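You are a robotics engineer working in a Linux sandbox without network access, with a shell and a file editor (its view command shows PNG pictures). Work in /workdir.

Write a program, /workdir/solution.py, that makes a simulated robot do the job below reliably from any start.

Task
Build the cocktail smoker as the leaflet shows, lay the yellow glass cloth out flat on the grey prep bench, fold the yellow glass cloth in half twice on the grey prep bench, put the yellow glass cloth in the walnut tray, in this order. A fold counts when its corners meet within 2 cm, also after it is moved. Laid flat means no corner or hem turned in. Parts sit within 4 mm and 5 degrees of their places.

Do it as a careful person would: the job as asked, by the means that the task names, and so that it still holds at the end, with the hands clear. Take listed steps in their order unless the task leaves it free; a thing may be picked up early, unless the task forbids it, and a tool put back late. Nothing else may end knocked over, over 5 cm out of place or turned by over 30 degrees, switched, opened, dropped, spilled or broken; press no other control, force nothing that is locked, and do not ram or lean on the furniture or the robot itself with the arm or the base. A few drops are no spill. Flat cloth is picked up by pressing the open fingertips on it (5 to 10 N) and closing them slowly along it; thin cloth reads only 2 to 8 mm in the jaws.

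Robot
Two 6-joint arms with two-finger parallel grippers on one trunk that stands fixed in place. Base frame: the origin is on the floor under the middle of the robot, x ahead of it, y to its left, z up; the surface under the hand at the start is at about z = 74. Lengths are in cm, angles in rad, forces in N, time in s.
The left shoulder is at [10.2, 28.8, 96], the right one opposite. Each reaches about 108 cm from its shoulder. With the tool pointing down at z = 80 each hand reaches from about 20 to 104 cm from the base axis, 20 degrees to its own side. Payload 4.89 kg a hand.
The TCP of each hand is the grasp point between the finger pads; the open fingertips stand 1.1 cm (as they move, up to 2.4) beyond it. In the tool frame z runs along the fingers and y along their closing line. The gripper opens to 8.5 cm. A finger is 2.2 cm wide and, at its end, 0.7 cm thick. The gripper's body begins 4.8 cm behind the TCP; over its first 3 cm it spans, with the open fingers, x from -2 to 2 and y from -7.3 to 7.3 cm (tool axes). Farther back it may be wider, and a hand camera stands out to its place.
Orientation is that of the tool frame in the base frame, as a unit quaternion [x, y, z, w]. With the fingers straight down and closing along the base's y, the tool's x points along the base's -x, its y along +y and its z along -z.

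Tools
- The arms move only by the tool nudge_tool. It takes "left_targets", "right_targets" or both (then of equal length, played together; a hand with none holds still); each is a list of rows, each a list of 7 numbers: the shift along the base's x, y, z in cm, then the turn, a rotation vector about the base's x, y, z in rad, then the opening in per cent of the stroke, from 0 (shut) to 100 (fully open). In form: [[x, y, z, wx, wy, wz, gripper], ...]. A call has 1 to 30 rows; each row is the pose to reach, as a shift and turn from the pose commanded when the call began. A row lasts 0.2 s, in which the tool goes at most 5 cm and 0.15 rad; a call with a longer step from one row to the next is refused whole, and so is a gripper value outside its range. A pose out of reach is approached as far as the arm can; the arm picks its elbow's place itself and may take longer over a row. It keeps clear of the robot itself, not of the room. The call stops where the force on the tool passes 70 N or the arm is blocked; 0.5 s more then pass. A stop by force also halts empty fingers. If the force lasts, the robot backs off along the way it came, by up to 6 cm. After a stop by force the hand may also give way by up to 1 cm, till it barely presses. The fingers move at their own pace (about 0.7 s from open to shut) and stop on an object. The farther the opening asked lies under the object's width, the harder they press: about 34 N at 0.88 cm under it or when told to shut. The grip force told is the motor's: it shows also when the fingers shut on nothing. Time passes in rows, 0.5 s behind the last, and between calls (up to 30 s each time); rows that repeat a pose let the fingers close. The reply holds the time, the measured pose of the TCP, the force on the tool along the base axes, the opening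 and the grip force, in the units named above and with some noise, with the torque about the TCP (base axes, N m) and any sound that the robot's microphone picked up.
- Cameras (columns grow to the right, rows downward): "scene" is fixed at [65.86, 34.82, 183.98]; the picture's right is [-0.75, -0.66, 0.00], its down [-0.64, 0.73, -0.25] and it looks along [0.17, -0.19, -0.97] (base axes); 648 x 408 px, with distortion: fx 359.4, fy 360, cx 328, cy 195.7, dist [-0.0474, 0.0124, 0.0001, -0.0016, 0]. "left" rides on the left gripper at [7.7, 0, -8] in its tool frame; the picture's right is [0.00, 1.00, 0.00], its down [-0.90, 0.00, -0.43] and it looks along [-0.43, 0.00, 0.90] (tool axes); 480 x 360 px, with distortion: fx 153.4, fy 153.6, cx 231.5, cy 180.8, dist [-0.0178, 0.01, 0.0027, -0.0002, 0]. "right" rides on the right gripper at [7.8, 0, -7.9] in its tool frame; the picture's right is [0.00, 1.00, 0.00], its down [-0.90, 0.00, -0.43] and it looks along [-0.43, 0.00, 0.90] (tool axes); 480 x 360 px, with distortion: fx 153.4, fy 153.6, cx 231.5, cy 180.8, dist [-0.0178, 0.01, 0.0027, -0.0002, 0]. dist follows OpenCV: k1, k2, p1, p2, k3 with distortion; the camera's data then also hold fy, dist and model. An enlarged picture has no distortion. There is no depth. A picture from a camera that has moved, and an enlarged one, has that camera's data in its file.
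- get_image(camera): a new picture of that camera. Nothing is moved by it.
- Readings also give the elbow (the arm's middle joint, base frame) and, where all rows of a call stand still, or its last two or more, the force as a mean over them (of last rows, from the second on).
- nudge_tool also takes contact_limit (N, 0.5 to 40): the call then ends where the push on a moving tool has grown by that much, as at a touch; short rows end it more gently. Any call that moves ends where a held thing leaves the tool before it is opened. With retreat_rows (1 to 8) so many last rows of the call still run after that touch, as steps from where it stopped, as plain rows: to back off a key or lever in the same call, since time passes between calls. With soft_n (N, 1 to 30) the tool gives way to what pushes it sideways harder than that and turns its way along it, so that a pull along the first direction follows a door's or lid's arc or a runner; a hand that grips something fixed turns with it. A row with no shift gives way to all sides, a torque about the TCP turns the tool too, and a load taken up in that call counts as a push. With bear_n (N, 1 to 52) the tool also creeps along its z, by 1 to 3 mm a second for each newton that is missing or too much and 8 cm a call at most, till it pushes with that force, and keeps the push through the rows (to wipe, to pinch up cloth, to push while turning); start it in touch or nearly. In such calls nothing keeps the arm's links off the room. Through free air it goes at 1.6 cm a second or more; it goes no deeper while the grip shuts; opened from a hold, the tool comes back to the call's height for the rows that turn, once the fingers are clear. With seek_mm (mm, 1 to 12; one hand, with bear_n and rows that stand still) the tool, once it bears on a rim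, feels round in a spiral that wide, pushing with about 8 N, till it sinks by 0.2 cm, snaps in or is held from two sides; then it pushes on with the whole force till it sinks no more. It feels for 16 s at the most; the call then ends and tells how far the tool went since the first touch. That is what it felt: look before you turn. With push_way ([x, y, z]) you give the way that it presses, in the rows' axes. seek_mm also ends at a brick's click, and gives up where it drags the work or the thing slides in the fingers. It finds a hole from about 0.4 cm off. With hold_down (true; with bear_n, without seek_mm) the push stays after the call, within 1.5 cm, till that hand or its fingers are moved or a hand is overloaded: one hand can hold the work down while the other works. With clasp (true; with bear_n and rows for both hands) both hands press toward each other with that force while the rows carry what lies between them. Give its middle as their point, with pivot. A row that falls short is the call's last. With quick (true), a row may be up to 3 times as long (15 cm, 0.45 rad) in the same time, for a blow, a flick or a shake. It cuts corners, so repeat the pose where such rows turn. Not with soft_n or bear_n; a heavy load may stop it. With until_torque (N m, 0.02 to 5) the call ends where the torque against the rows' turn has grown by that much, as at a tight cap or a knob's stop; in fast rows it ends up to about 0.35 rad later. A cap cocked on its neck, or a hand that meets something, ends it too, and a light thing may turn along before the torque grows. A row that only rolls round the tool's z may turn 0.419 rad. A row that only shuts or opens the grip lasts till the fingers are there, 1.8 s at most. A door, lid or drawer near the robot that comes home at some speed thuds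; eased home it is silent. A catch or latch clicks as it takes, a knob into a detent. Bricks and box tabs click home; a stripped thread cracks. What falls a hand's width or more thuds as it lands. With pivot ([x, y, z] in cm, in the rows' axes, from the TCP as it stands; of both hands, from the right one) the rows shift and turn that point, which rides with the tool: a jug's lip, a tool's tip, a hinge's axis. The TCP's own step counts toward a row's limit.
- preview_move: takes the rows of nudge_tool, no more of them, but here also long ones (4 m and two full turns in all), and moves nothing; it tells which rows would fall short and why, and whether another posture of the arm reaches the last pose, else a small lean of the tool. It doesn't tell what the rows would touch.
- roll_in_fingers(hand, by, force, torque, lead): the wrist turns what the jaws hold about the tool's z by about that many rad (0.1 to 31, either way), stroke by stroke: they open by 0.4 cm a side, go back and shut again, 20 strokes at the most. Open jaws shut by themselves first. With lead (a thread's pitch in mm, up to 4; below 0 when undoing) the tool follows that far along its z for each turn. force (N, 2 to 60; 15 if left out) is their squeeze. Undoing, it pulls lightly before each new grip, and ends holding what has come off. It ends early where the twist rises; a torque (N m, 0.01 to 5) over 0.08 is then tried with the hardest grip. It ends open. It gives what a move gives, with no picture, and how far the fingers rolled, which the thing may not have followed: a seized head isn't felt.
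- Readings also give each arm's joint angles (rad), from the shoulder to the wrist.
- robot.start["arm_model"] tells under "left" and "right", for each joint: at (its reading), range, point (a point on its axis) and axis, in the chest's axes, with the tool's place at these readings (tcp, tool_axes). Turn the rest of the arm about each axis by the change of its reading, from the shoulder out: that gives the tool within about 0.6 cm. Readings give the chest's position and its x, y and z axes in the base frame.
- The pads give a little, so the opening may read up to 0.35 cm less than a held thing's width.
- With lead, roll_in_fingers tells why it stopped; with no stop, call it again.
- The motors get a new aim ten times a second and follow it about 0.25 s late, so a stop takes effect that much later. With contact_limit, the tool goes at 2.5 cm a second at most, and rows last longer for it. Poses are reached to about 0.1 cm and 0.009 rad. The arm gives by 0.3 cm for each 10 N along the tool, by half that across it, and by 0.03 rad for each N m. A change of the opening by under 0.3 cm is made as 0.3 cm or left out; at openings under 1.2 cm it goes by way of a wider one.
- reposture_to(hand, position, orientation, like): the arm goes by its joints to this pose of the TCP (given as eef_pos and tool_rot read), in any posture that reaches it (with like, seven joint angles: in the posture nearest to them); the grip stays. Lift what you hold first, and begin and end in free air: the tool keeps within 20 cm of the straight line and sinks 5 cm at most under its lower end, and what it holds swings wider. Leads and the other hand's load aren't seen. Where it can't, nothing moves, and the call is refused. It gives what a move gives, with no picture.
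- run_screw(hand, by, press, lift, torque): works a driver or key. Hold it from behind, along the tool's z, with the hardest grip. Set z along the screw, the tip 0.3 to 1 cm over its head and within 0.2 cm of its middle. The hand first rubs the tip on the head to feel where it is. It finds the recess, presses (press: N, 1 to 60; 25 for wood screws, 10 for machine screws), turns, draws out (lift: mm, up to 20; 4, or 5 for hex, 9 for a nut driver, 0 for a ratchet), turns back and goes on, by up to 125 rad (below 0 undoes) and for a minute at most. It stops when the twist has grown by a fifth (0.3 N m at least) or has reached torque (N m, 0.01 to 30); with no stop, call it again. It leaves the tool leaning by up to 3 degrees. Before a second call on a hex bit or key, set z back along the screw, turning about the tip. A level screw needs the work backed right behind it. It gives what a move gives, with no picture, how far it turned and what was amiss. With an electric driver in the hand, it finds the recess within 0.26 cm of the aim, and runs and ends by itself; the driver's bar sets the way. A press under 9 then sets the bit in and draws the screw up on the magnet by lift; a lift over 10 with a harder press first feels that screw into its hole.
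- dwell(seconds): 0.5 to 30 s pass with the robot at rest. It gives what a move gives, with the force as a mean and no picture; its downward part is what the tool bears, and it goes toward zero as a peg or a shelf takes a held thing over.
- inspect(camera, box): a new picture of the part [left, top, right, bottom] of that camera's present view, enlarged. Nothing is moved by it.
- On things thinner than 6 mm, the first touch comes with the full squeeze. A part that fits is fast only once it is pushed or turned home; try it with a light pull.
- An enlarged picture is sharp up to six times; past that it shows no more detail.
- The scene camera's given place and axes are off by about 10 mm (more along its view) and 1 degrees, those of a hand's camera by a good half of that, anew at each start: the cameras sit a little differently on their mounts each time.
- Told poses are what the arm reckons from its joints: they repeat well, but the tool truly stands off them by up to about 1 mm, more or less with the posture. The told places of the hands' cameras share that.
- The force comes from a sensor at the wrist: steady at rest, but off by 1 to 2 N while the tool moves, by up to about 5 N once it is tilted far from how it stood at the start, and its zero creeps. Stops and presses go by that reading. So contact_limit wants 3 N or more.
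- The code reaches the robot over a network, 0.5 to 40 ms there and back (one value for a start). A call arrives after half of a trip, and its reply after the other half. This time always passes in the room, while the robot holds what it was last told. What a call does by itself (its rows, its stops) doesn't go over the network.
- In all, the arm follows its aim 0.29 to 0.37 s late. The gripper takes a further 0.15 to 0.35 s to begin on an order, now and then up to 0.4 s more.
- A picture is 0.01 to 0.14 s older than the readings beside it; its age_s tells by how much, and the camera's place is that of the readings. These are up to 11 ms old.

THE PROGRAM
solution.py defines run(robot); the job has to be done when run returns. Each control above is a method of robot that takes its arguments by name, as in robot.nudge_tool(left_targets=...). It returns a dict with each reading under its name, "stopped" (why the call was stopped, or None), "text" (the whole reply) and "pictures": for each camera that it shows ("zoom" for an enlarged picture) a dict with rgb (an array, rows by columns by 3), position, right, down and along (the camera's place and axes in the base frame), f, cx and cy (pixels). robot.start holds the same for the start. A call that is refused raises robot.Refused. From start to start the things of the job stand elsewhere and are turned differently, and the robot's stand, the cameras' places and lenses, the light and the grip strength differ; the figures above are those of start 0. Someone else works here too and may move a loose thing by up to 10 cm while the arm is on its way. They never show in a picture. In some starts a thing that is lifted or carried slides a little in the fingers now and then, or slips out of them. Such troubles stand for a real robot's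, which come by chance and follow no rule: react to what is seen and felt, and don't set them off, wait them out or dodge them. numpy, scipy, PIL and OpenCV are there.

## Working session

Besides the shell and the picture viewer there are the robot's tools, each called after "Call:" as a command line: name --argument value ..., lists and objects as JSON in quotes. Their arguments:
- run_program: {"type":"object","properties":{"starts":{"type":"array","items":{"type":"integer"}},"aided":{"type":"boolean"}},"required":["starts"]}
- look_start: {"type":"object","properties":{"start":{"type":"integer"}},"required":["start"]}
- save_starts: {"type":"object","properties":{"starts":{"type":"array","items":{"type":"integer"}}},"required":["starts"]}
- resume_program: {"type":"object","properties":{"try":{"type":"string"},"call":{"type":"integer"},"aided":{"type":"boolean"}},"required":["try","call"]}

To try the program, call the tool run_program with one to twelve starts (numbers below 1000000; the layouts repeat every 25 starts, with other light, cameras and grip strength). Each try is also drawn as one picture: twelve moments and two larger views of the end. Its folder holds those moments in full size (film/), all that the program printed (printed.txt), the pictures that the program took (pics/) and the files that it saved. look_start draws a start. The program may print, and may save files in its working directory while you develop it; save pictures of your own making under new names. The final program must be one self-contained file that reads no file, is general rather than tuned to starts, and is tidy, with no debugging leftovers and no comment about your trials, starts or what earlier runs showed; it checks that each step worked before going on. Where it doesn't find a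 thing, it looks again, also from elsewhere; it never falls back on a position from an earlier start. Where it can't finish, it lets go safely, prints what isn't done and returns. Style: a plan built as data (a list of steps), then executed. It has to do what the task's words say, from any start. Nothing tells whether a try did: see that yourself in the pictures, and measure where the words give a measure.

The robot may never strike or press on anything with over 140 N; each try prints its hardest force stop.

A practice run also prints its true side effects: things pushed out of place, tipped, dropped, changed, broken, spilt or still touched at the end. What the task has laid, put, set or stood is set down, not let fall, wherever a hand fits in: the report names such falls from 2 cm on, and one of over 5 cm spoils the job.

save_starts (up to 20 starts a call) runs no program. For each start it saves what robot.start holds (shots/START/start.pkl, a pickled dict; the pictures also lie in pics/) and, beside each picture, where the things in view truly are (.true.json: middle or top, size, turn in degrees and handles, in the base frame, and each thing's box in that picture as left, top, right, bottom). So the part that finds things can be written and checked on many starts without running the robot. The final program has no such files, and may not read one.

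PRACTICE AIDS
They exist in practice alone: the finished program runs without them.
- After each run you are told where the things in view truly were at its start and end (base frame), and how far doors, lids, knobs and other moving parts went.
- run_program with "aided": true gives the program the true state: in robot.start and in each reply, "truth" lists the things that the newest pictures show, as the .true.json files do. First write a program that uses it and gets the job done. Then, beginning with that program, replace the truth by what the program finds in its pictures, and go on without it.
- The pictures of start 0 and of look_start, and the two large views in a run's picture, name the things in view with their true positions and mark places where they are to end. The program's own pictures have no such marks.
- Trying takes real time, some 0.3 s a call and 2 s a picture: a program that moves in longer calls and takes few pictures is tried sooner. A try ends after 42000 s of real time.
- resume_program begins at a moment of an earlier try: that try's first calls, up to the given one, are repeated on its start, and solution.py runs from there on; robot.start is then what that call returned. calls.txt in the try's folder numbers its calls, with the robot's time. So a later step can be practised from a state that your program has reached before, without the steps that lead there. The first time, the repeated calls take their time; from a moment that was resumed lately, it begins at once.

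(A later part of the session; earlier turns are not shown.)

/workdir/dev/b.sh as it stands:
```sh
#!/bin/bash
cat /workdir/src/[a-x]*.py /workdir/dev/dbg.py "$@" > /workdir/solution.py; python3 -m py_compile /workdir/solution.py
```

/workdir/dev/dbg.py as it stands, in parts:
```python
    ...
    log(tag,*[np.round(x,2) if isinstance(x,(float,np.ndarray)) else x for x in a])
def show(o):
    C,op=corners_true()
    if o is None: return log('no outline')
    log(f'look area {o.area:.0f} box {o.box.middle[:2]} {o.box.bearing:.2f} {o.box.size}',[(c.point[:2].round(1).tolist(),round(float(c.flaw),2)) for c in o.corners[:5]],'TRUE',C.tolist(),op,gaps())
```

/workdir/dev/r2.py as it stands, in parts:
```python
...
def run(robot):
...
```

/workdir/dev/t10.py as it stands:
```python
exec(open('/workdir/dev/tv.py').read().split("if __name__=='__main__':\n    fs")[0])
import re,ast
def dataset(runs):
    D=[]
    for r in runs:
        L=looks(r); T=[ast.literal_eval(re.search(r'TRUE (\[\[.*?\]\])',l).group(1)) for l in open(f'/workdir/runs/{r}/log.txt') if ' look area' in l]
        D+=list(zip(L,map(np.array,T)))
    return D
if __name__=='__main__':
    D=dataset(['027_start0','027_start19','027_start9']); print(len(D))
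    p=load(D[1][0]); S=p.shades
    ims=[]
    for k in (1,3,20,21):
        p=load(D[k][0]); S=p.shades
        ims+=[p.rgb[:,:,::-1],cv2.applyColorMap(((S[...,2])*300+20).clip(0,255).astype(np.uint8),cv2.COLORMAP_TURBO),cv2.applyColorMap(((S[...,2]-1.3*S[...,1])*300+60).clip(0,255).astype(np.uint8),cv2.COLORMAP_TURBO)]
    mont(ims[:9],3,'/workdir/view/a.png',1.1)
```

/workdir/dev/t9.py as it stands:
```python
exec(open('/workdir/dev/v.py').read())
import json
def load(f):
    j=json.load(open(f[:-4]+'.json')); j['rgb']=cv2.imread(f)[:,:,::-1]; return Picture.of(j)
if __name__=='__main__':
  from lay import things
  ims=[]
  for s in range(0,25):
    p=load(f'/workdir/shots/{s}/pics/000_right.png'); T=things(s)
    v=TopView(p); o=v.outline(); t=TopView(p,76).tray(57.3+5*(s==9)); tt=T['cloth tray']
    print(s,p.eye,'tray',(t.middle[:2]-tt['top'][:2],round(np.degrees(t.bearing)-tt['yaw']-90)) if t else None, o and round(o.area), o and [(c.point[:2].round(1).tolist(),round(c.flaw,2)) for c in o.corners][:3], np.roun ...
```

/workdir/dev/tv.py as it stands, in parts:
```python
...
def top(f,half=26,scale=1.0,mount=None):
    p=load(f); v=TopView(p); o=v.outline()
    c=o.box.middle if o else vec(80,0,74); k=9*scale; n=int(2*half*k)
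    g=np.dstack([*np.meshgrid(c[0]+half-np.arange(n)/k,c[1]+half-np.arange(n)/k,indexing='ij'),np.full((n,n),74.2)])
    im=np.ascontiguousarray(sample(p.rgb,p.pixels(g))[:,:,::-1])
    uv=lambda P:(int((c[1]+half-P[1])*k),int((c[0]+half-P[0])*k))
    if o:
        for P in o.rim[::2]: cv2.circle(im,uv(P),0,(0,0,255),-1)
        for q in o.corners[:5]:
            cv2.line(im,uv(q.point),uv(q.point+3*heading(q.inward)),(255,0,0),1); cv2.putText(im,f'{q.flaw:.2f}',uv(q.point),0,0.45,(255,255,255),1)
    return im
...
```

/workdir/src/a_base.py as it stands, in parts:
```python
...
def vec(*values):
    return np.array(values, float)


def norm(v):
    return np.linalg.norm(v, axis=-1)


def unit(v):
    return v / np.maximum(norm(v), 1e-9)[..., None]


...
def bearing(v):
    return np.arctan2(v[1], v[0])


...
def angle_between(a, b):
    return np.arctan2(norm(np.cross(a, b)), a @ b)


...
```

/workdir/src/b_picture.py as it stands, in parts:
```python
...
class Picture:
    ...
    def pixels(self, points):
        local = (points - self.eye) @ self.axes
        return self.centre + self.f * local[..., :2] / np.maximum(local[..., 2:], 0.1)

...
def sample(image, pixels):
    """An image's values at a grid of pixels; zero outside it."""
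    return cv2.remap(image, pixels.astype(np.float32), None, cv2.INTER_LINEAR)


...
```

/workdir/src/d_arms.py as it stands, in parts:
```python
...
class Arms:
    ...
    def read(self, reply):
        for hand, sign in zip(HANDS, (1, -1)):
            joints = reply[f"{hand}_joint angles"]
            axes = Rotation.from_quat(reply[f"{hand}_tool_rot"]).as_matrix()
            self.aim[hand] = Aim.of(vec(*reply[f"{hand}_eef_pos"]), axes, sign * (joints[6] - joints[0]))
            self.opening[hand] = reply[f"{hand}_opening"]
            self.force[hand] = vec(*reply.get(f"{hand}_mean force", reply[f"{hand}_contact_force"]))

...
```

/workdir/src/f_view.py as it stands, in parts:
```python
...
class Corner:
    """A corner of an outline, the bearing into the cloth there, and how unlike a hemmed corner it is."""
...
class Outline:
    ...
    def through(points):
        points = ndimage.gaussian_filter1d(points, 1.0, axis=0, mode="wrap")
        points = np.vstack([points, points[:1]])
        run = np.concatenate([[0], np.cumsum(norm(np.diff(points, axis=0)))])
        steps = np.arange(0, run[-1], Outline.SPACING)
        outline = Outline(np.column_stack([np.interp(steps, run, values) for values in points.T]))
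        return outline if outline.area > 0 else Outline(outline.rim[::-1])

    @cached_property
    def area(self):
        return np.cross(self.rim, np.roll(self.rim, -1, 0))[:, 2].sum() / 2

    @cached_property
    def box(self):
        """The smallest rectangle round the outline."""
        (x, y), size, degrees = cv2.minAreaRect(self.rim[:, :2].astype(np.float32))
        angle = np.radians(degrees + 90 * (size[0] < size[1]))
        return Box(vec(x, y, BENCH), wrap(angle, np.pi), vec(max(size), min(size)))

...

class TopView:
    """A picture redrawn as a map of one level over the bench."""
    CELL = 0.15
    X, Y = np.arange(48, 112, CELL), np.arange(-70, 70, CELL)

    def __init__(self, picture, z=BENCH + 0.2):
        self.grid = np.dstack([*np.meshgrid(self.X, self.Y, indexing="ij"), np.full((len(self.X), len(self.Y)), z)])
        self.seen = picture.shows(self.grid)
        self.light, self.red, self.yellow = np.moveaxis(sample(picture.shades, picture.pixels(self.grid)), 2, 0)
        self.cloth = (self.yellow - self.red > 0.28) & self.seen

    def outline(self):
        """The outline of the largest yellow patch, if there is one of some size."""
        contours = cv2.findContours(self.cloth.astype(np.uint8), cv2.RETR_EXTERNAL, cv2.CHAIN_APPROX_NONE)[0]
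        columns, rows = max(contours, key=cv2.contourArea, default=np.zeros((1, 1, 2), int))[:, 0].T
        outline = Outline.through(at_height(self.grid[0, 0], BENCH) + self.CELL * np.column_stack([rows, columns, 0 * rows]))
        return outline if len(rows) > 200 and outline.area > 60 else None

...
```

```bash
cd /workdir; python3 dev/tv.py 4 027_start0:0,1,2,3 027_start19:0,1 027_start9:0,1; cat runs/027_start0/log.txt | cut -c1-330 | head -40
```

```text
[  30 #8] look area 362 box [81.37 -0.47] -0.64 [21.62 21.57] [([70.4, -5.6], 0.62), ([75.7, -9.7], 0.84), ([86.1, -10.6], 1.23), ([93.6, 1.3], 1.27), ([70.2, 2.4], 1.28)] TRUE [[84.1, -10.0, 74.1], [72.7, -2.2, 74.4], [70.1, -5.6, 74.4], [95.0, 2.1, 74.1]] 0.34 [13.8, 26.1, 16.3, 4.3, 14.7, 22.7]
[  30 #8] place 56.7 -23.5 23.2 [79.2   5.95 74.  ]
[  34 #10] look area 357 box [81.32 -0.3 ] 0.95 [21.51 21.35] [([70.2, -5.6], 0.56), ([76.2, -9.8], 0.8), ([93.8, 1.5], 0.93), ([86.4, -9.8], 1.24), ([91.3, -3.6], 1.37)] TRUE [[84.1, -10.0, 74.1], [72.7, -2.2, 74.4], [70.1, -5.6, 74.4], [95.0, 2.1, 74.1]] 0.34 [13.8, 26.1, 16.3, 4.3, 14.7, 22.7]
[  48 #14] pinched [0.0] [[84.1, -10.0, 74.1], [71.6, -3.3, 74.0], [70.9, -5.0, 74.1], [95.0, 2.1, 74.1]] 0.35
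[  60 #19] look area 373 box [81.22 -0.35] 0.85 [22.14 21.59] [([69.7, -4.8], 0.85), ([93.8, 2.7], 1.12), ([86.6, -9.8], 1.19), ([76.3, -10.6], 1.28), ([82.9, 10.5], 1.32)] TRUE [[84.1, -10.0, 74.1], [72.2, -2.5, 74.1], [69.8, -5.3, 74.2], [95.0, 2.3, 74.1]] 0.36 [14.1, 26.3, 16.4, 3.7, 15.1, 23.3]
[  73 #23] pinched [0.12] [[84.1, -10.0, 74.1], [71.4, -3.6, 74.0], [71.2, -3.9, 74.1], [95.0, 2.3, 74.1]] 0.35
[  81 #25] look area 501 box [ 78.29 -17.96] 1.53 [38.63 19.9 ] [([70.0, 1.5], 0.36), ([87.4, -37.7], 0.96), ([88.1, -5.0], 1.04), ([75.5, -32.2], 1.15), ([83.7, -21.1], 1.25)] TRUE [[87.9, -9.5, 74.1], [70.7, -22.1, 74.1], [77.9, -24.9, 87.5], [70.0, 1.9, 74.1]] 0.38 [21.3, 31.0, 21.2, 15.5, 22.7, 24.0]
[ 100 #28] pinched [0.25] [[88.1, -9.2, 74.1], [70.7, -22.2, 74.1], [77.8, -24.7, 87.4], [71.3, 0.5, 74.0]] 0.37
[ 110 #31] stretched 33.86 [ 0.9 -2.5  0.1] [-0.8  0.7 -0.2] -1.57 1.57
[ 112 #32] eased [0.71 0.24 0.22] [-0.6  -1.56 -0.19] [[76.6, 19.3, 81.4], [74.0, -19.5, 80.1], [70.3, -18.5, 102.8], [72.0, 17.0, 103.1]] 0.22
[ 112 #32] twist {'right': np.float64(-2.356194490192345), 'left': np.float64(-0.7853981633974483)}
[ 114 #33]    STOP stopped in row 8 (right hand): the held thing left the tool; the commanded pose is now the measured one
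[ 124 #35] laid [[107.7, -1.7, 74.1], [77.4, 2.5, 74.1], [79.9, 3.7, 76.6], [97.0, 18.4, 74.2]] 0.38
[ 138 #41] look area 366 box [90.73  3.58] 0.46 [24.7  24.28] [([106.9, -1.9], 0.53), ([77.6, 8.6], 0.58), ([80.7, -1.6], 0.63), ([100.8, 10.5], 0.83), ([90.0, 13.0], 0.97)] TRUE [[108.3, -1.6, 74.1], [77.4, 2.4, 74.1], [79.8, 3.6, 76.7], [94.9, 19.9, 74.1]] 0.4 [31.2, 22.4, 25.3, 3.7, 29.1, 24.7]
[ 155 #45] pinched [0.33] [[108.3, -1.7, 74.1], [76.9, 2.8, 74.1], [78.9, 4.5, 76.7], [95.1, 19.9, 74.1]] 0.39
[ 164 #47] look area 397 box [ 81.37 -20.25] -1.35 [36.12 17.88] [([72.5, -21.6], 0.54), ([86.5, -2.2], 0.61), ([92.2, -36.3], 0.71), ([75.5, -21.0], 0.96), ([76.3, -29.0], 1.19)] TRUE [[81.4, -14.8, 74.1], [79.7, -15.2, 84.2], [70.5, -18.0, 75.1], [86.5, -1.3, 74.9]] 0.23 [10.2, 23.1, 14.5, 13.2, 11.4, 18.1]
[ 176 #50] pinched [0.28] [[81.8, -14.5, 74.1], [80.5, -15.3, 83.9], [70.5, -18.1, 75.1], [85.1, -2.5, 74.0]] 0.22
[ 187 #53] stretched 35.32 [ 0.7 -2.3  0.2] [-0.9  1.1  0. ] 1.57 1.57
[ 188 #54] eased [ 0.62 -0.53  0.29] [-0.76 -0.77 -0.2 ] [[69.1, 13.5, 85.2], [70.0, -9.4, 101.7], [67.7, -7.7, 90.5], [71.1, 21.5, 103.0]] 0.26
[ 188 #54] twist {'right': np.float64(0.7853981633974483), 'left': np.float64(-0.7853981633974483)}
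[ 201 #57] laid [[92.2, 2.0, 74.1], [62.5, 17.1, 74.1], [67.0, 3.2, 74.1], [97.2, 19.1, 74.1]] 0.46
[ 215 #63] look area 490 box [79.85 11.64] -0.03 [38.31 19.01] [([67.0, 3.4], 0.37), ([93.4, 20.7], 0.95), ([99.1, 16.3], 1.04), ([91.5, 2.5], 1.04), ([63.0, 21.6], 1.31)] TRUE [[92.2, 2.1, 74.1], [62.4, 17.4, 74.1], [67.1, 3.1, 74.1], [97.8, 19.2, 74.6]] 0.47 [33.5, 34.7, 18.0, 15.1, 25.1, 35.4]
[ 228 #67] pinched [0.0] [[92.2, 2.1, 74.1], [62.2, 17.3, 74.1], [67.9, 5.1, 74.0], [97.1, 19.7, 74.8]] 0.46
[ 240 #72] look area 481 box [79.66 11.32] 0.00 [38.01 18.69] [([67.1, 3.4], 0.53), ([98.4, 15.4], 0.89), ([91.4, 2.7], 0.97), ([92.5, 20.6], 0.98), ([62.5, 20.4], 1.13)] TRUE [[92.2, 2.1, 74.1], [62.2, 17.3, 74.1], [67.1, 3.2, 74.1], [97.1, 19.7, 74.8]] 0.47 [33.6, 34.2, 18.3, 14.9, 25.1, 35.0]
[ 258 #76] pinched [0.25] [[92.0, 1.8, 74.1], [61.1, 15.7, 74.1], [67.8, 5.0, 74.0], [95.7, 20.2, 74.8]] 0.45
[ 265 #78] look area 319 box [75.32 -8.7 ] -1.56 [32.88 18.25] [([67.3, 6.5], 0.62), ([84.2, 4.7], 0.68), ([66.2, -9.6], 0.72), ([72.9, 7.7], 0.92), ([68.2, -14.7], 1.06)] TRUE [[85.0, 5.2, 74.1], [66.7, -2.5, 76.2], [77.9, -13.3, 88.2], [69.4, 7.9, 75.9]] 0.28 [20.0, 25.9, 15.9, 19.6, 24.3, 10.7]
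[ 278 #81] pinched [0.45] [[84.2, 6.1, 74.1], [66.7, -2.0, 75.9], [77.9, -13.2, 88.2], [70.4, 7.0, 77.1]] 0.27
[ 286 #84] stretched 27.32 [ 0.7 -2.7  0.3] [-0.7  0.9 -0.4] -1.57 1.57
[ 288 #85] eased [0.7  0.14 0.46] [-0.59 -1.8  -0.07] [[63.8, 29.5, 86.2], [67.8, -3.0, 82.8], [70.2, -2.7, 102.2], [74.1, 25.9, 106.8]] 0.2
[ 288 #85] twist {'right': np.float64(-2.356194490192345), 'left': np.float64(-0.7853981633974483)}
[ 300 #88] laid [[91.6, 10.0, 74.1], [63.8, -2.3, 74.4], [64.9, 15.9, 74.5], [94.7, 16.6, 77.8]] 0.59
[ 314 #94] look area 647 box [79.31  9.21] 0.03 [34.53 22.01] [([64.0, -2.2], 0.29), ([95.8, 6.9], 1.18), ([63.3, 19.7], 1.21), ([93.7, 2.3], 1.26), ([95.9, 18.1], 1.3)] TRUE [[91.4, 10.2, 74.1], [63.9, -2.5, 74.2], [63.5, 15.5, 76.2], [94.8, 17.1, 77.2]] 0.6 [30.3, 31.4, 8.3, 18.1, 28.5, 36.7]
[ 330 #98] pinched [0.28] [[91.3, 9.9, 74.1], [65.2, -1.1, 74.0], [61.3, 14.8, 74.3], [93.8, 16.8, 77.9]] 0.61
[ 337 #100] look area 515 box [76.51 -9.75] -1.49 [40.19 21.99] [([74.4, -22.3], 0.43), ([75.2, -22.6], 0.46), ([89.0, -28.9], 0.71), ([77.2, 10.4], 0.74), ([66.4, -15.5], 0.95)] TRUE [[85.7, 2.3, 74.1], [78.8, -14.5, 88.4], [66.1, -19.1, 75.5], [78.6, 9.3, 77.2]] 0.37 [23.1, 31.1, 10.4, 18.7, 29.1, 26.3]
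[ 345 #103] pinched [0.4] [[85.7, 2.4, 74.1], [78.7, -14.5, 88.4], [65.9, -19.0, 75.7], [77.5, 8.1, 77.2]] 0.35
[ 356 #106] stretched 38.71 [ 0.5 -3.7  0.7] [-0.4  0.7  0.1] -1.57 1.57
[ 358 #107] eased [ 0.77 -1.32  0.35] [-0.97 -0.42 -0.05] [[68.6, 18.9, 85.4], [71.8, -10.5, 103.1], [67.1, 5.4, 87.6], [72.2, 29.4, 106.9]] 0.26
[ 358 #107] twist {'right': np.float64(-2.3561944901923444), 'left': np.float64(-0.7853981633974483)}
[ 371 #110] laid [[90.7, 0.7, 74.1], [60.7, 17.7, 74.3], [71.7, 5.2, 74.1], [98.4, 18.1, 77.9]] 0.45
[ 385 #116] look area 540 box [78.42 11.68] -0.06 [42.46 20.84] [([67.8, 4.6], 0.28), ([90.1, 0.5], 0.59), ([100.0, 16.8], 0.67), ([59.6, 23.3], 1.1), ([57.8, 20.9], 1.25)] TRUE [[90.6, 0.3, 74.1], [58.6, 17.9, 75.0], [67.8, 4.3, 74.1], [97.5, 18.8, 77.5]] 0.51 [36.5, 33.2, 20.0, 16.4, 23.1, 39.0]
```

View /workdir/view/a.png

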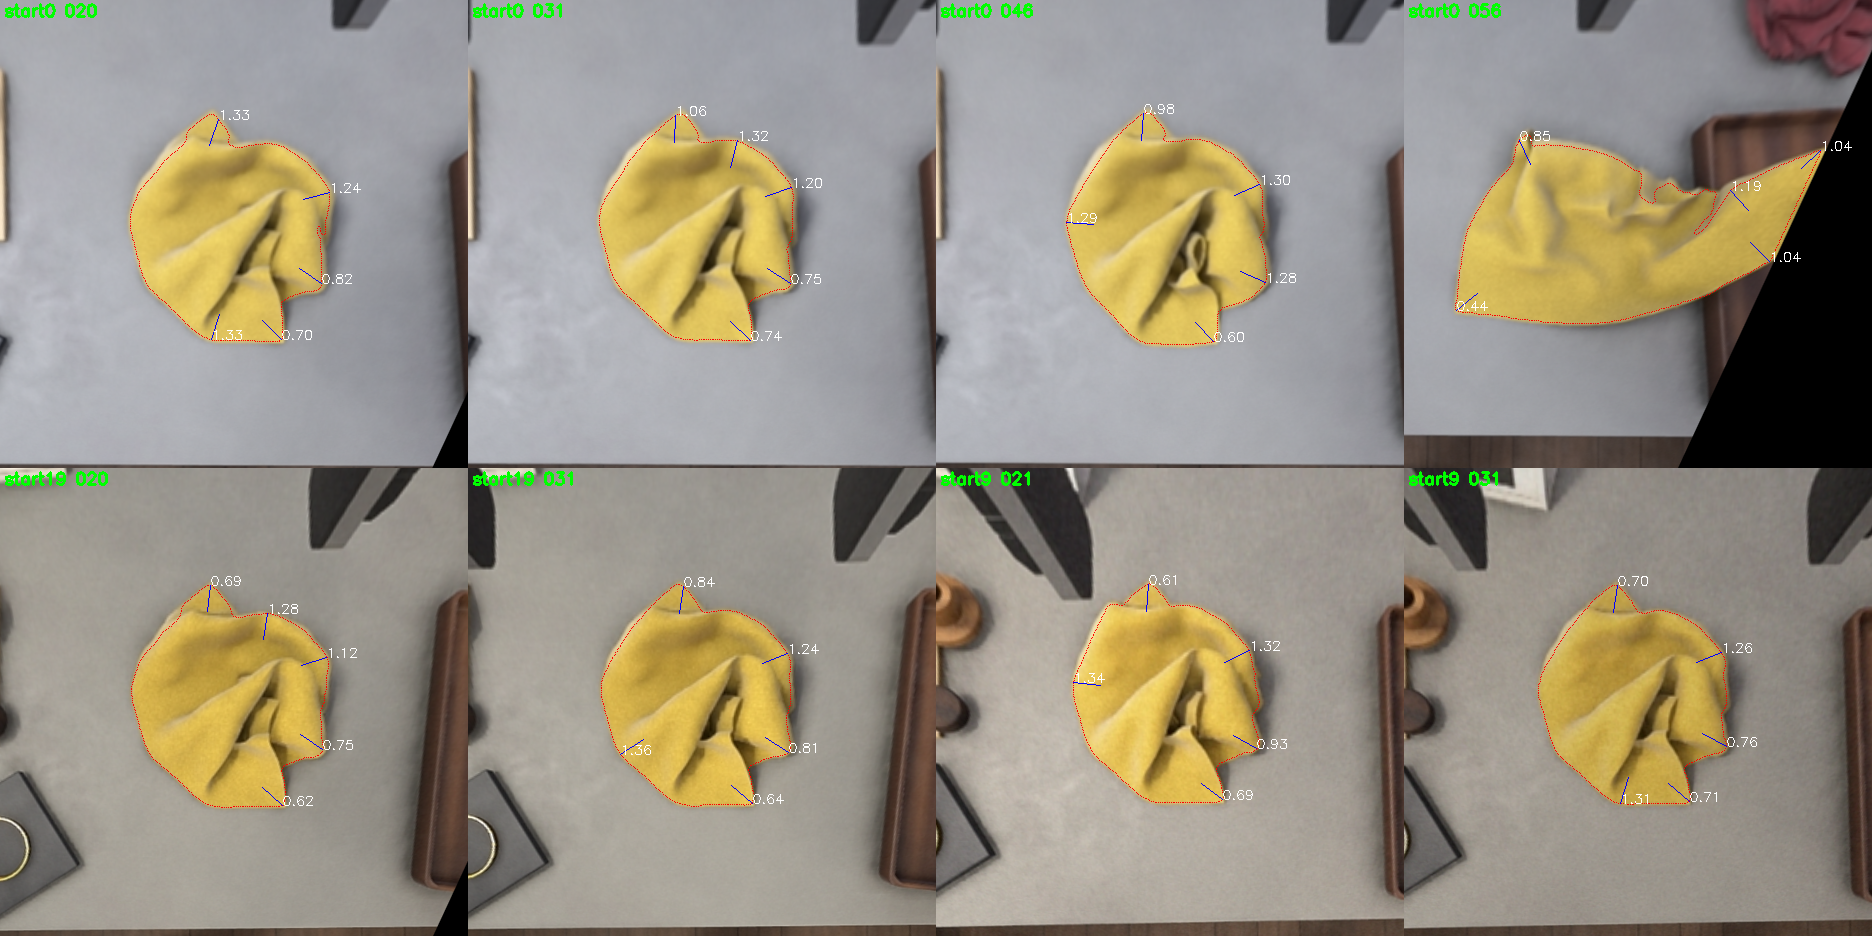

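```bash
cd /workdir; cat dev/e4.py; cat > dev/t11.py <<'EOF'
exec(open('/workdir/dev/t10.py').read().split("if __name__=='__main__':\n    D=")[0])
D=dataset(['027_start0','027_start19','027_start9'])
for k in (0,3,12,16,20,30,33):
    p=load(D[k][0]); v=TopView(p); s=v.yellow-1.3*v.red
    inner=ndimage.binary_erosion(v.cloth,iterations=5); outer=v.seen&~ndimage.binary_dilation(v.cloth,iterations=8)
    print(k,p.rgb.shape,p.f,'cloth',np.percentile(s[inner],[0.2,2,10,50,90]),'rest',np.percentile(s[outer],[1,10,50,90,99,99.9]), 'rgb',np.median(sample(p.rgb,p.pixels(v.grid))[inner],0),np.median(sample(p.rgb,p.pixels(v.grid))[outer],0))
EOF
python3 dev/t11.py
```

```text
def run(robot):
    g=Rig(robot); g.pic('scene'); g.g['right']=g.g['left']=0; c=g.cloth()
    L=35.3
    way=[pair([72,0,103],np.pi/2,L)]+[pair([72,-10*a,103],np.pi/2-a*1.35,L) for a in np.linspace(0.1,1,10)]
    through(g,way); g.say('turned'); g.cloth(); g.zoom_at('scene',[72,0,90],30)
    way=[pair([73+6*a,-10+22.5*a,100-25.5*min(1,a*1.1)],0.22*(1-a),L) for a in np.linspace(0,1,12)]
    through(g,way,step=1.5); g.say('laid'); g.cloth(); g.zoom_at('scene',[79,0,74],28)
    g.go(left=(None,None,40),right=(None,None,40),hold=3); g.cloth()
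    g.go(left=(g.p['left']+V(-2,3,10),None,None),right=(g.p['right']+V(0,0,10),None,None),step=2); g.cloth()
    park(g)
    g.zoom_at('scene',[79,0,74],28); sides(g.cloth())
0 (358, 480, 3) 218.1 cloth [0.26 0.3  0.4  0.53 0.55] rest [-0.95 -0.14 -0.03 -0.01  0.04  0.06] rgb [215. 186.  91.] [158. 159. 165.]
3 (358, 480, 3) 218.1 cloth [0.26 0.31 0.41 0.53 0.55] rest [-0.94 -0.14 -0.03 -0.01  0.04  0.05] rgb [198. 171.  84.] [152. 153. 157.]
12 (358, 480, 3) 218.1 cloth [0.27 0.32 0.43 0.53 0.55] rest [-0.79 -0.11 -0.03 -0.01  0.04  0.05] rgb [214. 187.  92.] [148. 150. 155.]
16 (358, 480, 3) 218.1 cloth [0.34 0.43 0.47 0.52 0.54] rest [-0.96 -0.29 -0.03 -0.01  0.04  0.06] rgb [226. 198.  98.] [153. 153. 158.]
20 (358, 480, 3) 218.1 cloth [0.27 0.32 0.44 0.59 0.62] rest [-0.91 -0.24  0.02  0.04  0.09  0.11] rgb [211. 177.  78.] [148. 141. 131.]
30 (358, 480, 3) 218.1 cloth [0.34 0.41 0.5  0.6  0.63] rest [-0.82 -0.06  0.02  0.04  0.09  0.1 ] rgb [202. 168.  71.] [148. 143. 134.]
33 (358, 480, 3) 218.1 cloth [0.35 0.44 0.54 0.6  0.62] rest [-0.91 -0.25  0.01  0.04  0.09  0.11] rgb [210. 176.  75.] [139. 130. 119.]
```

```bash
cd /workdir; cat > dev/t12.py <<'EOF'
exec(open('/workdir/dev/t10.py').read().split("if __name__=='__main__':\n    D=")[0])
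D=dataset(['027_start0','027_start19','027_start9'])
def view(p):
    v=TopView(p); s=v.yellow-1.3*v.red; v.s=s-np.median(s[v.seen]); v.cloth=(v.s>0.2)&v.seen; return v
def feats(v,o):
    R=o.rim; n=len(R); out=[]
    a,b=np.roll(R,25,0)-R,np.roll(R,-25,0)-R
    ang=np.arctan2(np.cross(b,a)[:,2],(a*b).sum(1))%(2*np.pi)
    for i in np.flatnonzero((ang==ndimage.minimum_filter1d(ang,30,mode='wrap'))&(ang<2.3)):
        L=[]
        for sg in(-1,1):
            P=R[(i+sg*np.arange(5,33))%n]; m=P.mean(0); d=np.linalg.svd(P-m)[2][0]; d*=np.sign(d@(P[-1]-P[0]))
            L.append((m,d,np.sqrt((np.cross(P-m,d)[:,2]**2).mean())))
        (m0,d0,r0),(m1,d1,r1)=L
        t=np.cross(m1-m0,d1)[2]/np.cross(d0,d1)[2]; tip=m0+t*d0
        A=np.arctan2(np.cross(d1,d0)[2],d0@d1); gap=norm(R-tip).min()
        u=np.arange(0.5,3.6,0.15); G=tip+u[:,None,None]*d0+u[None,:,None]*d1
        px=(G[...,[1,0]]-vec(v.Y[0],v.X[0]))/v.CELL
        li=sample(v.light,px); ss=sample(v.s.astype(np.float32),px)
        out.append((tip,A,max(r0,r1),gap,li.std(),ss.min()-np.median(v.s[v.cloth]),bearing(d0+d1)))
    return out
rows=[]
for k,(f,T) in enumerate(D):
    v=view(load(f)); o=v.outline()
    if o is None: continue
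    for tip,A,r,gap,sd,mn,inw in feats(v,o):
        d=norm((T-tip)[:,:2]); j=d.argmin()
        rows.append((d[j]<1.0 and T[j,2]<74.7,k,*tip[:2],np.degrees(A),r,gap,sd,mn,d[j],T[j,2],*(tip-T[j])[:2]))
for r in rows:
    if r[0]: print(np.round(r[1:],2))
print('false')
for r in rows:
    if not r[0] and abs(r[4]-90)<22 and r[5]<0.12: print(np.round(r[1:],2))
EOF
python3 dev/t12.py
```

```text
[ 0.   69.98 -5.58 84.5   0.03  0.31  0.01 -0.09  0.12 74.4  -0.12  0.02]
[ 0.   95.79  2.47 89.18  0.04  0.35  0.03 -0.23  0.87 74.1   0.79  0.37]
[ 1.   70.   -5.35 79.57  0.04  0.4   0.02 -0.11  0.27 74.4  -0.1   0.25]
[  2.    69.88  -4.8  100.98   0.03   0.18   0.02  -0.02   0.51  74.2    0.08   0.5 ]
[ 3.   70.08  2.4  90.26  0.03  0.23  0.01 -0.01  0.51 74.1   0.08  0.5 ]
[ 6.   67.07  4.07 92.98  0.02  0.22  0.01 -0.02  0.97 74.1  -0.03  0.97]
[  7.    67.03   3.63 102.4    0.02   0.22   0.01  -0.03   0.44  74.1   -0.07   0.43]
[ 7.   93.05  2.45 78.28  0.06  0.5   0.02 -0.22  0.91 74.1   0.85  0.35]
[ 8.   85.41  5.15 81.86  0.03  0.31  0.04 -0.08  0.41 74.1   0.41 -0.05]
[ 9.   63.76 -1.61 95.89  0.03  0.08  0.04 -0.01  0.9  74.2  -0.14  0.89]
[ 12.    58.24  17.22 116.97   0.14   0.43   0.19  -0.24   0.93  74.1    0.64  -0.68]
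[ 12.    67.75   4.58 104.19   0.02   0.14   0.02  -0.04   0.29  74.1   -0.05   0.28]
[12.   91.24  0.24 93.62  0.04  0.31  0.02 -0.18  0.64 74.1   0.64  0.04]
[13.   83.36  1.16 90.64  0.02  0.22  0.02 -0.    0.53 74.1   0.46  0.26]
[ 14.    83.42   1.71 103.68   0.01   0.19   0.02  -0.04   0.88  74.1    0.52   0.71]
[ 16.    61.56  -3.57 112.28   0.06   0.3    0.04  -0.21   0.55  74.1   -0.34   0.43]
[17.   69.13 -5.77 82.98  0.04  0.39  0.02 -0.11  0.99 74.4  -0.97 -0.17]
[17.   94.22  2.64 90.02  0.02  0.33  0.04 -0.26  0.94 74.1  -0.78  0.54]
[19.   86.29  0.89 89.66  0.03  0.35  0.01 -0.05  1.   74.1  -0.81  0.59]
[ 20.    76.06 -11.95  98.69   0.02   0.24   0.01  -0.02   0.76  74.2   -0.74   0.15]
[22.   71.03 -6.95 91.26  0.02  0.28  0.02 -0.01  0.9  74.1  -0.87  0.25]
[22.   86.52 -7.85 91.    0.02  0.25  0.01 -0.08  0.96 74.1  -0.78  0.55]
[ 23.    70.61  -7.53 101.85   0.01   0.2    0.01  -0.01   0.93  74.1   -0.89   0.27]
[23.   86.36 -9.19 88.75  0.02  0.3   0.01 -0.09  0.76 74.1  -0.64  0.41]
[ 24.    70.84  -7.93 101.63   0.02   0.22   0.01  -0.03   0.67  74.1   -0.66   0.07]
[ 24.    86.26  -9.61 103.55   0.02   0.22   0.01  -0.1    0.59  74.1   -0.44   0.39]
[ 31.    64.97 -10.8   84.55   0.06   0.49   0.03  -0.11   0.95  74.1   -0.93  -0.2 ]
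[ 33.    67.76 -13.83  86.31   0.06   0.49   0.03  -0.11   0.88  74.1   -0.84  -0.23]
[ 34.    63.75 -12.64  79.02   0.04   0.5    0.02  -0.18   0.89  74.1   -0.85   0.26]
[ 35.    63.08 -14.11  88.19   0.06   0.4    0.03  -0.08   0.97  74.1   -0.92  -0.31]
[36.   74.85  8.78 76.09  0.04  0.38  0.01 -0.14  0.66 74.4  -0.25 -0.62]
[36.   99.6  17.12 88.55  0.05  0.46  0.05 -0.23  0.41 74.1  -0.4  -0.08]
[37.   75.    8.67 79.07  0.05  0.35  0.02 -0.11  0.74 74.4  -0.1  -0.73]
[37.   99.74 17.13 89.18  0.02  0.3   0.05 -0.25  0.27 74.1  -0.26 -0.07]
[38.   88.17 14.7  89.56  0.02  0.34  0.02 -0.06  0.21 74.1  -0.03 -0.2 ]
[39.   74.45 -0.08 87.78  0.02  0.29  0.02 -0.04  0.51 74.1  -0.15 -0.48]
[39.   87.41  4.15 90.    0.02  0.25  0.02 -0.06  0.31 74.3  -0.19 -0.25]
[ 40.    74.66  -0.52 103.32   0.02   0.18   0.02  -0.07   0.42  74.1    0.26  -0.32]
[40.   87.61  2.84 88.86  0.03  0.27  0.02 -0.08  0.41 74.3   0.31 -0.26]
[ 41.   100.49  -7.32 121.18   0.1    0.05   0.12  -0.2    0.7   74.1   -0.51   0.48]
false
[  0.    75.83  -9.85 101.96   0.04   0.23   0.05  -0.22   7.13  74.4    5.73  -4.25]
[ 1.   76.01 -9.67 94.46  0.04  0.34  0.05 -0.21  7.18 74.4   5.91 -4.07]
[ 1.   95.97  2.61 87.97  0.03  0.43  0.04 -0.23  1.09 74.1   0.97  0.51]
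[ 2.   95.96  2.79 88.93  0.03  0.42  0.04 -0.25  1.08 74.1   0.96  0.49]
[ 4.   81.4  -1.42 91.58  0.02  0.26  0.22 -0.07  5.27 76.7   1.6  -5.02]
[  4.   109.39  -1.24  88.11   0.01   0.26   0.02  -0.31   1.14  74.1    1.09   0.36]
[  4.   102.54  12.34 105.44   0.05   0.22   0.26  -0.19  10.74  74.1    7.64  -7.56]
[ 4.   78.03 10.25 94.02  0.03  0.33  0.09 -0.07  6.88 76.7  -1.77  6.65]
[ 5.   87.77 -1.64 97.14  0.06  0.34  0.03 -0.2   1.31 74.9   1.27 -0.34]
[ 6.   93.06  2.75 81.39  0.04  0.39  0.05 -0.2   1.08 74.1   0.86  0.65]
[  6.   101.45  17.56  94.27   0.03   0.36   0.2   -0.34   4.    74.6    3.65  -1.64]
[  6.    95.17  23.02 108.18   0.04   0.34   0.25  -0.31   4.64  74.6   -2.63   3.82]
[  6.    62.54  23.89 107.32   0.09   0.44   0.08  -0.16   6.49  74.1    0.14   6.49]
[  7.   100.77  16.76  91.24   0.04   0.43   0.15  -0.33   4.71  74.8    3.67  -2.94]
[  7.    94.01  22.44 107.56   0.05   0.35   0.23  -0.27   4.13  74.8   -3.09   2.74]
[  7.    62.21  22.26 102.12   0.08   0.47   0.07  -0.17   4.96  74.1    0.01   4.96]
[ 8.   74.04  8.37 89.63  0.07  0.42  0.08 -0.02  4.67 75.9   4.64  0.47]
[ 8.   67.21  7.23 99.82  0.04  0.25  0.04 -0.07  2.29 75.9  -2.19 -0.67]
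[ 9.   98.23 19.41 93.78  0.07  0.14  0.3  -0.29  4.13 77.2   3.43  2.31]
[ 9.   62.46 21.98 84.97  0.08  0.59  0.31 -0.19  6.56 76.2  -1.04  6.48]
[ 10.    66.08 -18.81 106.41   0.06   0.06   0.04  -0.28   0.3   75.5   -0.02   0.29]
[ 10.    77.89  11.38 104.44   0.04   0.24   0.07  -0.11   2.2   77.2   -0.71   2.08]
[11.   67.86  5.4  91.96  0.01  0.1   0.02 -0.01  1.1  74.1   0.06  1.1 ]
[11.   91.48  0.85 91.92  0.04  0.34  0.04 -0.13  1.04 74.1   0.88  0.55]
[ 11.   102.02  18.2  109.15   0.08   0.09   0.19  -0.27   4.56  77.5    4.52  -0.6 ]
[ 11.   101.93  22.19 105.41   0.1    0.55   0.23  -0.34   5.58  77.5    4.43   3.39]
[12.   57.55 23.58 83.18  0.1   0.88  0.14 -0.42  5.68 74.1  -0.05  5.68]
[ 13.   110.17  -3.81  98.93   0.04   0.26   0.09  -0.12   6.68  74.1    6.27  -2.31]
[ 13.   107.43   5.37  73.89   0.04   0.47   0.03  -0.17   7.73  74.1    3.53   6.87]
[ 13.   100.26  18.2   99.     0.04   0.4    0.18  -0.12   2.71  76.1    0.76   2.6 ]
[ 13.    90.5    6.47 109.28   0.04   0.42   0.15  -0.14   9.42  74.1    7.6    5.57]
[ 14.   110.01  -3.91  81.12   0.04   0.44   0.06  -0.13   6.57  74.1    6.11  -2.41]
[14.   89.83  7.34 99.84  0.06  0.54  0.14 -0.18  9.39 74.1   6.93  6.34]
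[ 15.    87.89  -2.17 105.85   0.05   0.23   0.15  -0.15   3.4   76.1    2.79   1.93]
[ 15.    63.95 -22.6   87.9    0.03   0.44   0.11  -0.11   4.16  74.4   -3.75  -1.8 ]
[ 16.   101.54  -2.09  84.82   0.05   0.17   0.02  -0.13   2.15  75.7    2.14   0.21]
[ 16.    65.81  23.27 108.34   0.07   0.35   0.21  -0.2    4.    74.1    3.41   2.07]
[17.   74.99 -9.92 96.6   0.04  0.32  0.05 -0.25  6.53 74.4   4.89 -4.32]
[18.   69.06 -5.7  76.12  0.03  0.49  0.02 -0.13  1.05 74.4  -1.04 -0.1 ]
[18.   75.03 -9.76 92.71  0.05  0.37  0.06 -0.26  6.45 74.4   4.93 -4.16]
[18.   94.2   2.74 88.22  0.03  0.35  0.04 -0.25  1.03 74.1  -0.8   0.64]
[19.   65.52 -8.42 94.81  0.1   0.53  0.07 -0.23  3.46 74.1   1.12  3.28]
[ 20.   104.28  -3.02  90.71   0.03   0.39   0.04  -0.24   6.75  74.1    6.48  -1.92]
[ 20.   103.5   12.54  82.5    0.1    0.32   0.04  -0.2    1.81  74.1    1.6   -0.86]
[ 21.    67.72 -28.96  88.58   0.03   0.33   0.06  -0.07   1.1   74.7   -0.68  -0.86]
[ 22.    60.04  15.14 108.54   0.05   0.26   0.18  -0.29   3.81  76.4   -3.66  -1.06]
[ 23.   101.61   9.42 109.87   0.09   0.38   0.07  -0.38   2.83  74.1    0.51  -2.78]
[ 23.    59.58  13.35 111.02   0.1    0.28   0.14  -0.18   3.36  76.4   -3.22  -0.95]
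[ 24.    99.45  12.13 107.     0.06   0.51   0.14  -0.32   1.94  74.1   -1.75   0.83]
[ 24.    59.79  13.28 108.06   0.07   0.25   0.13  -0.17   3.24  76.4   -3.01  -1.22]
[ 25.   101.72  12.18  80.44   0.04   0.48   0.09  -0.15   1.89  77.9    1.52  -1.12]
[25.   84.43  1.69 90.73  0.03  0.31  0.04 -0.12  8.45 76.3  -7.97  2.79]
[27.   91.19  3.73 85.94  0.03  0.38  0.04 -0.2   5.42 74.3   5.39  0.53]
[27.   64.18 11.46 98.41  0.07  0.55  0.04 -0.17  8.9  76.1  -8.82  1.16]
[ 28.    74.94 -22.2  105.83   0.07   0.18   0.03  -0.26  10.24  86.5   -6.86  -7.6 ]
[28.   63.97 -5.44 92.2   0.01  0.25  0.03 -0.04  6.43 74.6  -4.73  4.36]
[29.   85.99 -8.3  92.12  0.02  0.21  0.03 -0.08  0.1  75.5  -0.01  0.1 ]
[ 30.    59.54   1.81 103.06   0.05   0.43   0.06  -0.2    7.76  74.5   -7.76   0.11]
[31.   62.44 15.77 76.9   0.08  0.29  0.11 -0.25  3.93 75.7  -3.46  1.87]
[ 32.    67.24 -16.97 110.89   0.05   0.31   0.05  -0.18  10.7   74.3   -7.56  -7.57]
[ 33.   104.05   0.95  92.87   0.07   0.55   0.21  -0.29   6.7   74.1    3.75   5.55]
[ 33.    96.38  11.68 111.85   0.08   0.15   0.06  -0.23   9.27  74.5    7.08   5.98]
[33.   64.85 14.39 90.57  0.03  0.13  0.03 -0.02  1.37 75.3  -1.05  0.89]
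[34.   91.71 -4.77 75.97  0.07  0.53  0.03 -0.27  0.41 75.2   0.41  0.03]
[ 35.   100.98  -2.3   78.32   0.03   0.35   0.02  -0.24   3.91  76.2   -0.22   3.9 ]
[36.   80.76  4.71 88.25  0.04  0.43  0.07 -0.19  7.36 74.4   5.66 -4.69]
[37.   80.86  4.72 95.83  0.05  0.29  0.06 -0.23  7.42 74.4   5.76 -4.68]
[ 38.    72.08   0.64 108.04   0.11   0.21   0.18  -0.23   2.87  74.1   -2.62  -1.16]
[ 39.   105.29  21.36  92.86   0.08   0.47   0.08  -0.33   2.14  74.1    1.49  -1.54]
[ 39.    67.26  25.96 109.12   0.06   0.28   0.32  -0.14   9.3   74.3    4.26   8.26]
[39.   60.   19.6  80.88  0.03  0.32  0.1  -0.12  3.55 74.3  -3.    1.9 ]
[40.   60.36 18.16 80.75  0.02  0.28  0.06 -0.08  3.32 74.3  -2.74  1.86]
[ 41.   111.9    1.79  76.43   0.02   0.04   0.02  -0.08  11.06  74.1   10.7    2.79]
[ 41.   110.37  17.96 106.54   0.04   0.29   0.03  -0.16   5.54  74.1    2.47   4.96]
[ 41.    90.3   -0.02 102.11   0.04   0.33   0.05  -0.2   10.34  74.1   -9.7    3.58]
```

```bash
cd /workdir; python3 - <<'EOF'
import re
s=open('src/f_view.py').read()
a=s.index("    @cached_property\n    def corners(self):\n        \"\"\"Places where two")
b=s.index("class TopView:")
s=s[:a]+'''    def bends(self):
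        """For each sharp bend: where its straightened sides meet, their directions, and how crooked they are."""
        count = len(self.rim)
        back, on = (np.roll(self.rim, steps, 0) - self.rim for steps in (25, -25))
        angles = np.arctan2(np.cross(on, back)[:, 2], (on * back).sum(1)) % (2 * np.pi)
        for i in np.flatnonzero((angles == ndimage.minimum_filter1d(angles, 30, mode="wrap")) & (angles < 2.3)):
            runs = [self.rim[(i + sign * np.arange(5, 33)) % count] for sign in (-1, 1)]
            middles = [run.mean(0) for run in runs]
            sides = [unit(np.linspace(-1, 1, len(run)) @ run) for run in runs]
            crooked = max(np.cross(run, side)[:, 2].std() for run, side in zip(runs, sides))
            sine = np.cross(*sides)[2]
            if sine < -0.5:
                yield middles[0] + sides[0] * np.cross(middles[1] - middles[0], sides[1])[2] / sine, sides, crooked


'''+s[b:]
s=s.replace('''        self.cloth = (self.yellow - self.red > 0.28) & self.seen

    def outline(self):''','''        self.dye = self.yellow - 1.3 * self.red
        self.dye -= np.percentile(self.dye[self.seen], 45)
        self.cloth = (self.dye > 0.2) & self.seen

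    def values(self, shade, points):
        return sample(shade, (points[..., [1, 0]] - vec(self.Y[0], self.X[0])) / self.CELL)

    @cached_property
    def corners(self):
        """The outline's bends, those first that look most like a hemmed corner which lies flat and free."""
        corners, steps = [], np.arange(0.5, 3.6, self.CELL)
        for point, sides, crooked in self.outline.bends():
            patch = point + steps[:, None, None] * sides[0] + steps[:, None] * sides[1]
            faded = np.median(self.dye[self.cloth]) - self.values(self.dye, patch).min()
            flaws = (abs(angle_between(*sides) - np.pi / 2) / 0.45, crooked / 0.06,
                     self.values(self.light, patch).std() / 0.03, faded / 0.25)
            corners.append(Corner(point, bearing(sum(sides)), sum(flaws)))
        return sorted(corners, key=lambda corner: corner.flaw)

    @cached_property
    def outline(self):''')
open('src/f_view.py','w').write(s)
s=open('dev/tv.py').read().replace("o=v.outline()","o=v.outline").replace("o.corners[:5]","v.corners[:5]")
open('dev/tv.py','w').write(s)
s=open('dev/dbg.py').read().replace("def show(o):\n","def show(v):\n    o=v.outline\n").replace("o.corners[:5]","v.corners[:4]")
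open('dev/dbg.py','w').write(s)
EOF
python3 dev/tv.py 4 027_start0:0,3,4,6,9,12 027_start19:0,2,5,8 027_start9:0,3
```

```text
(no output)
```

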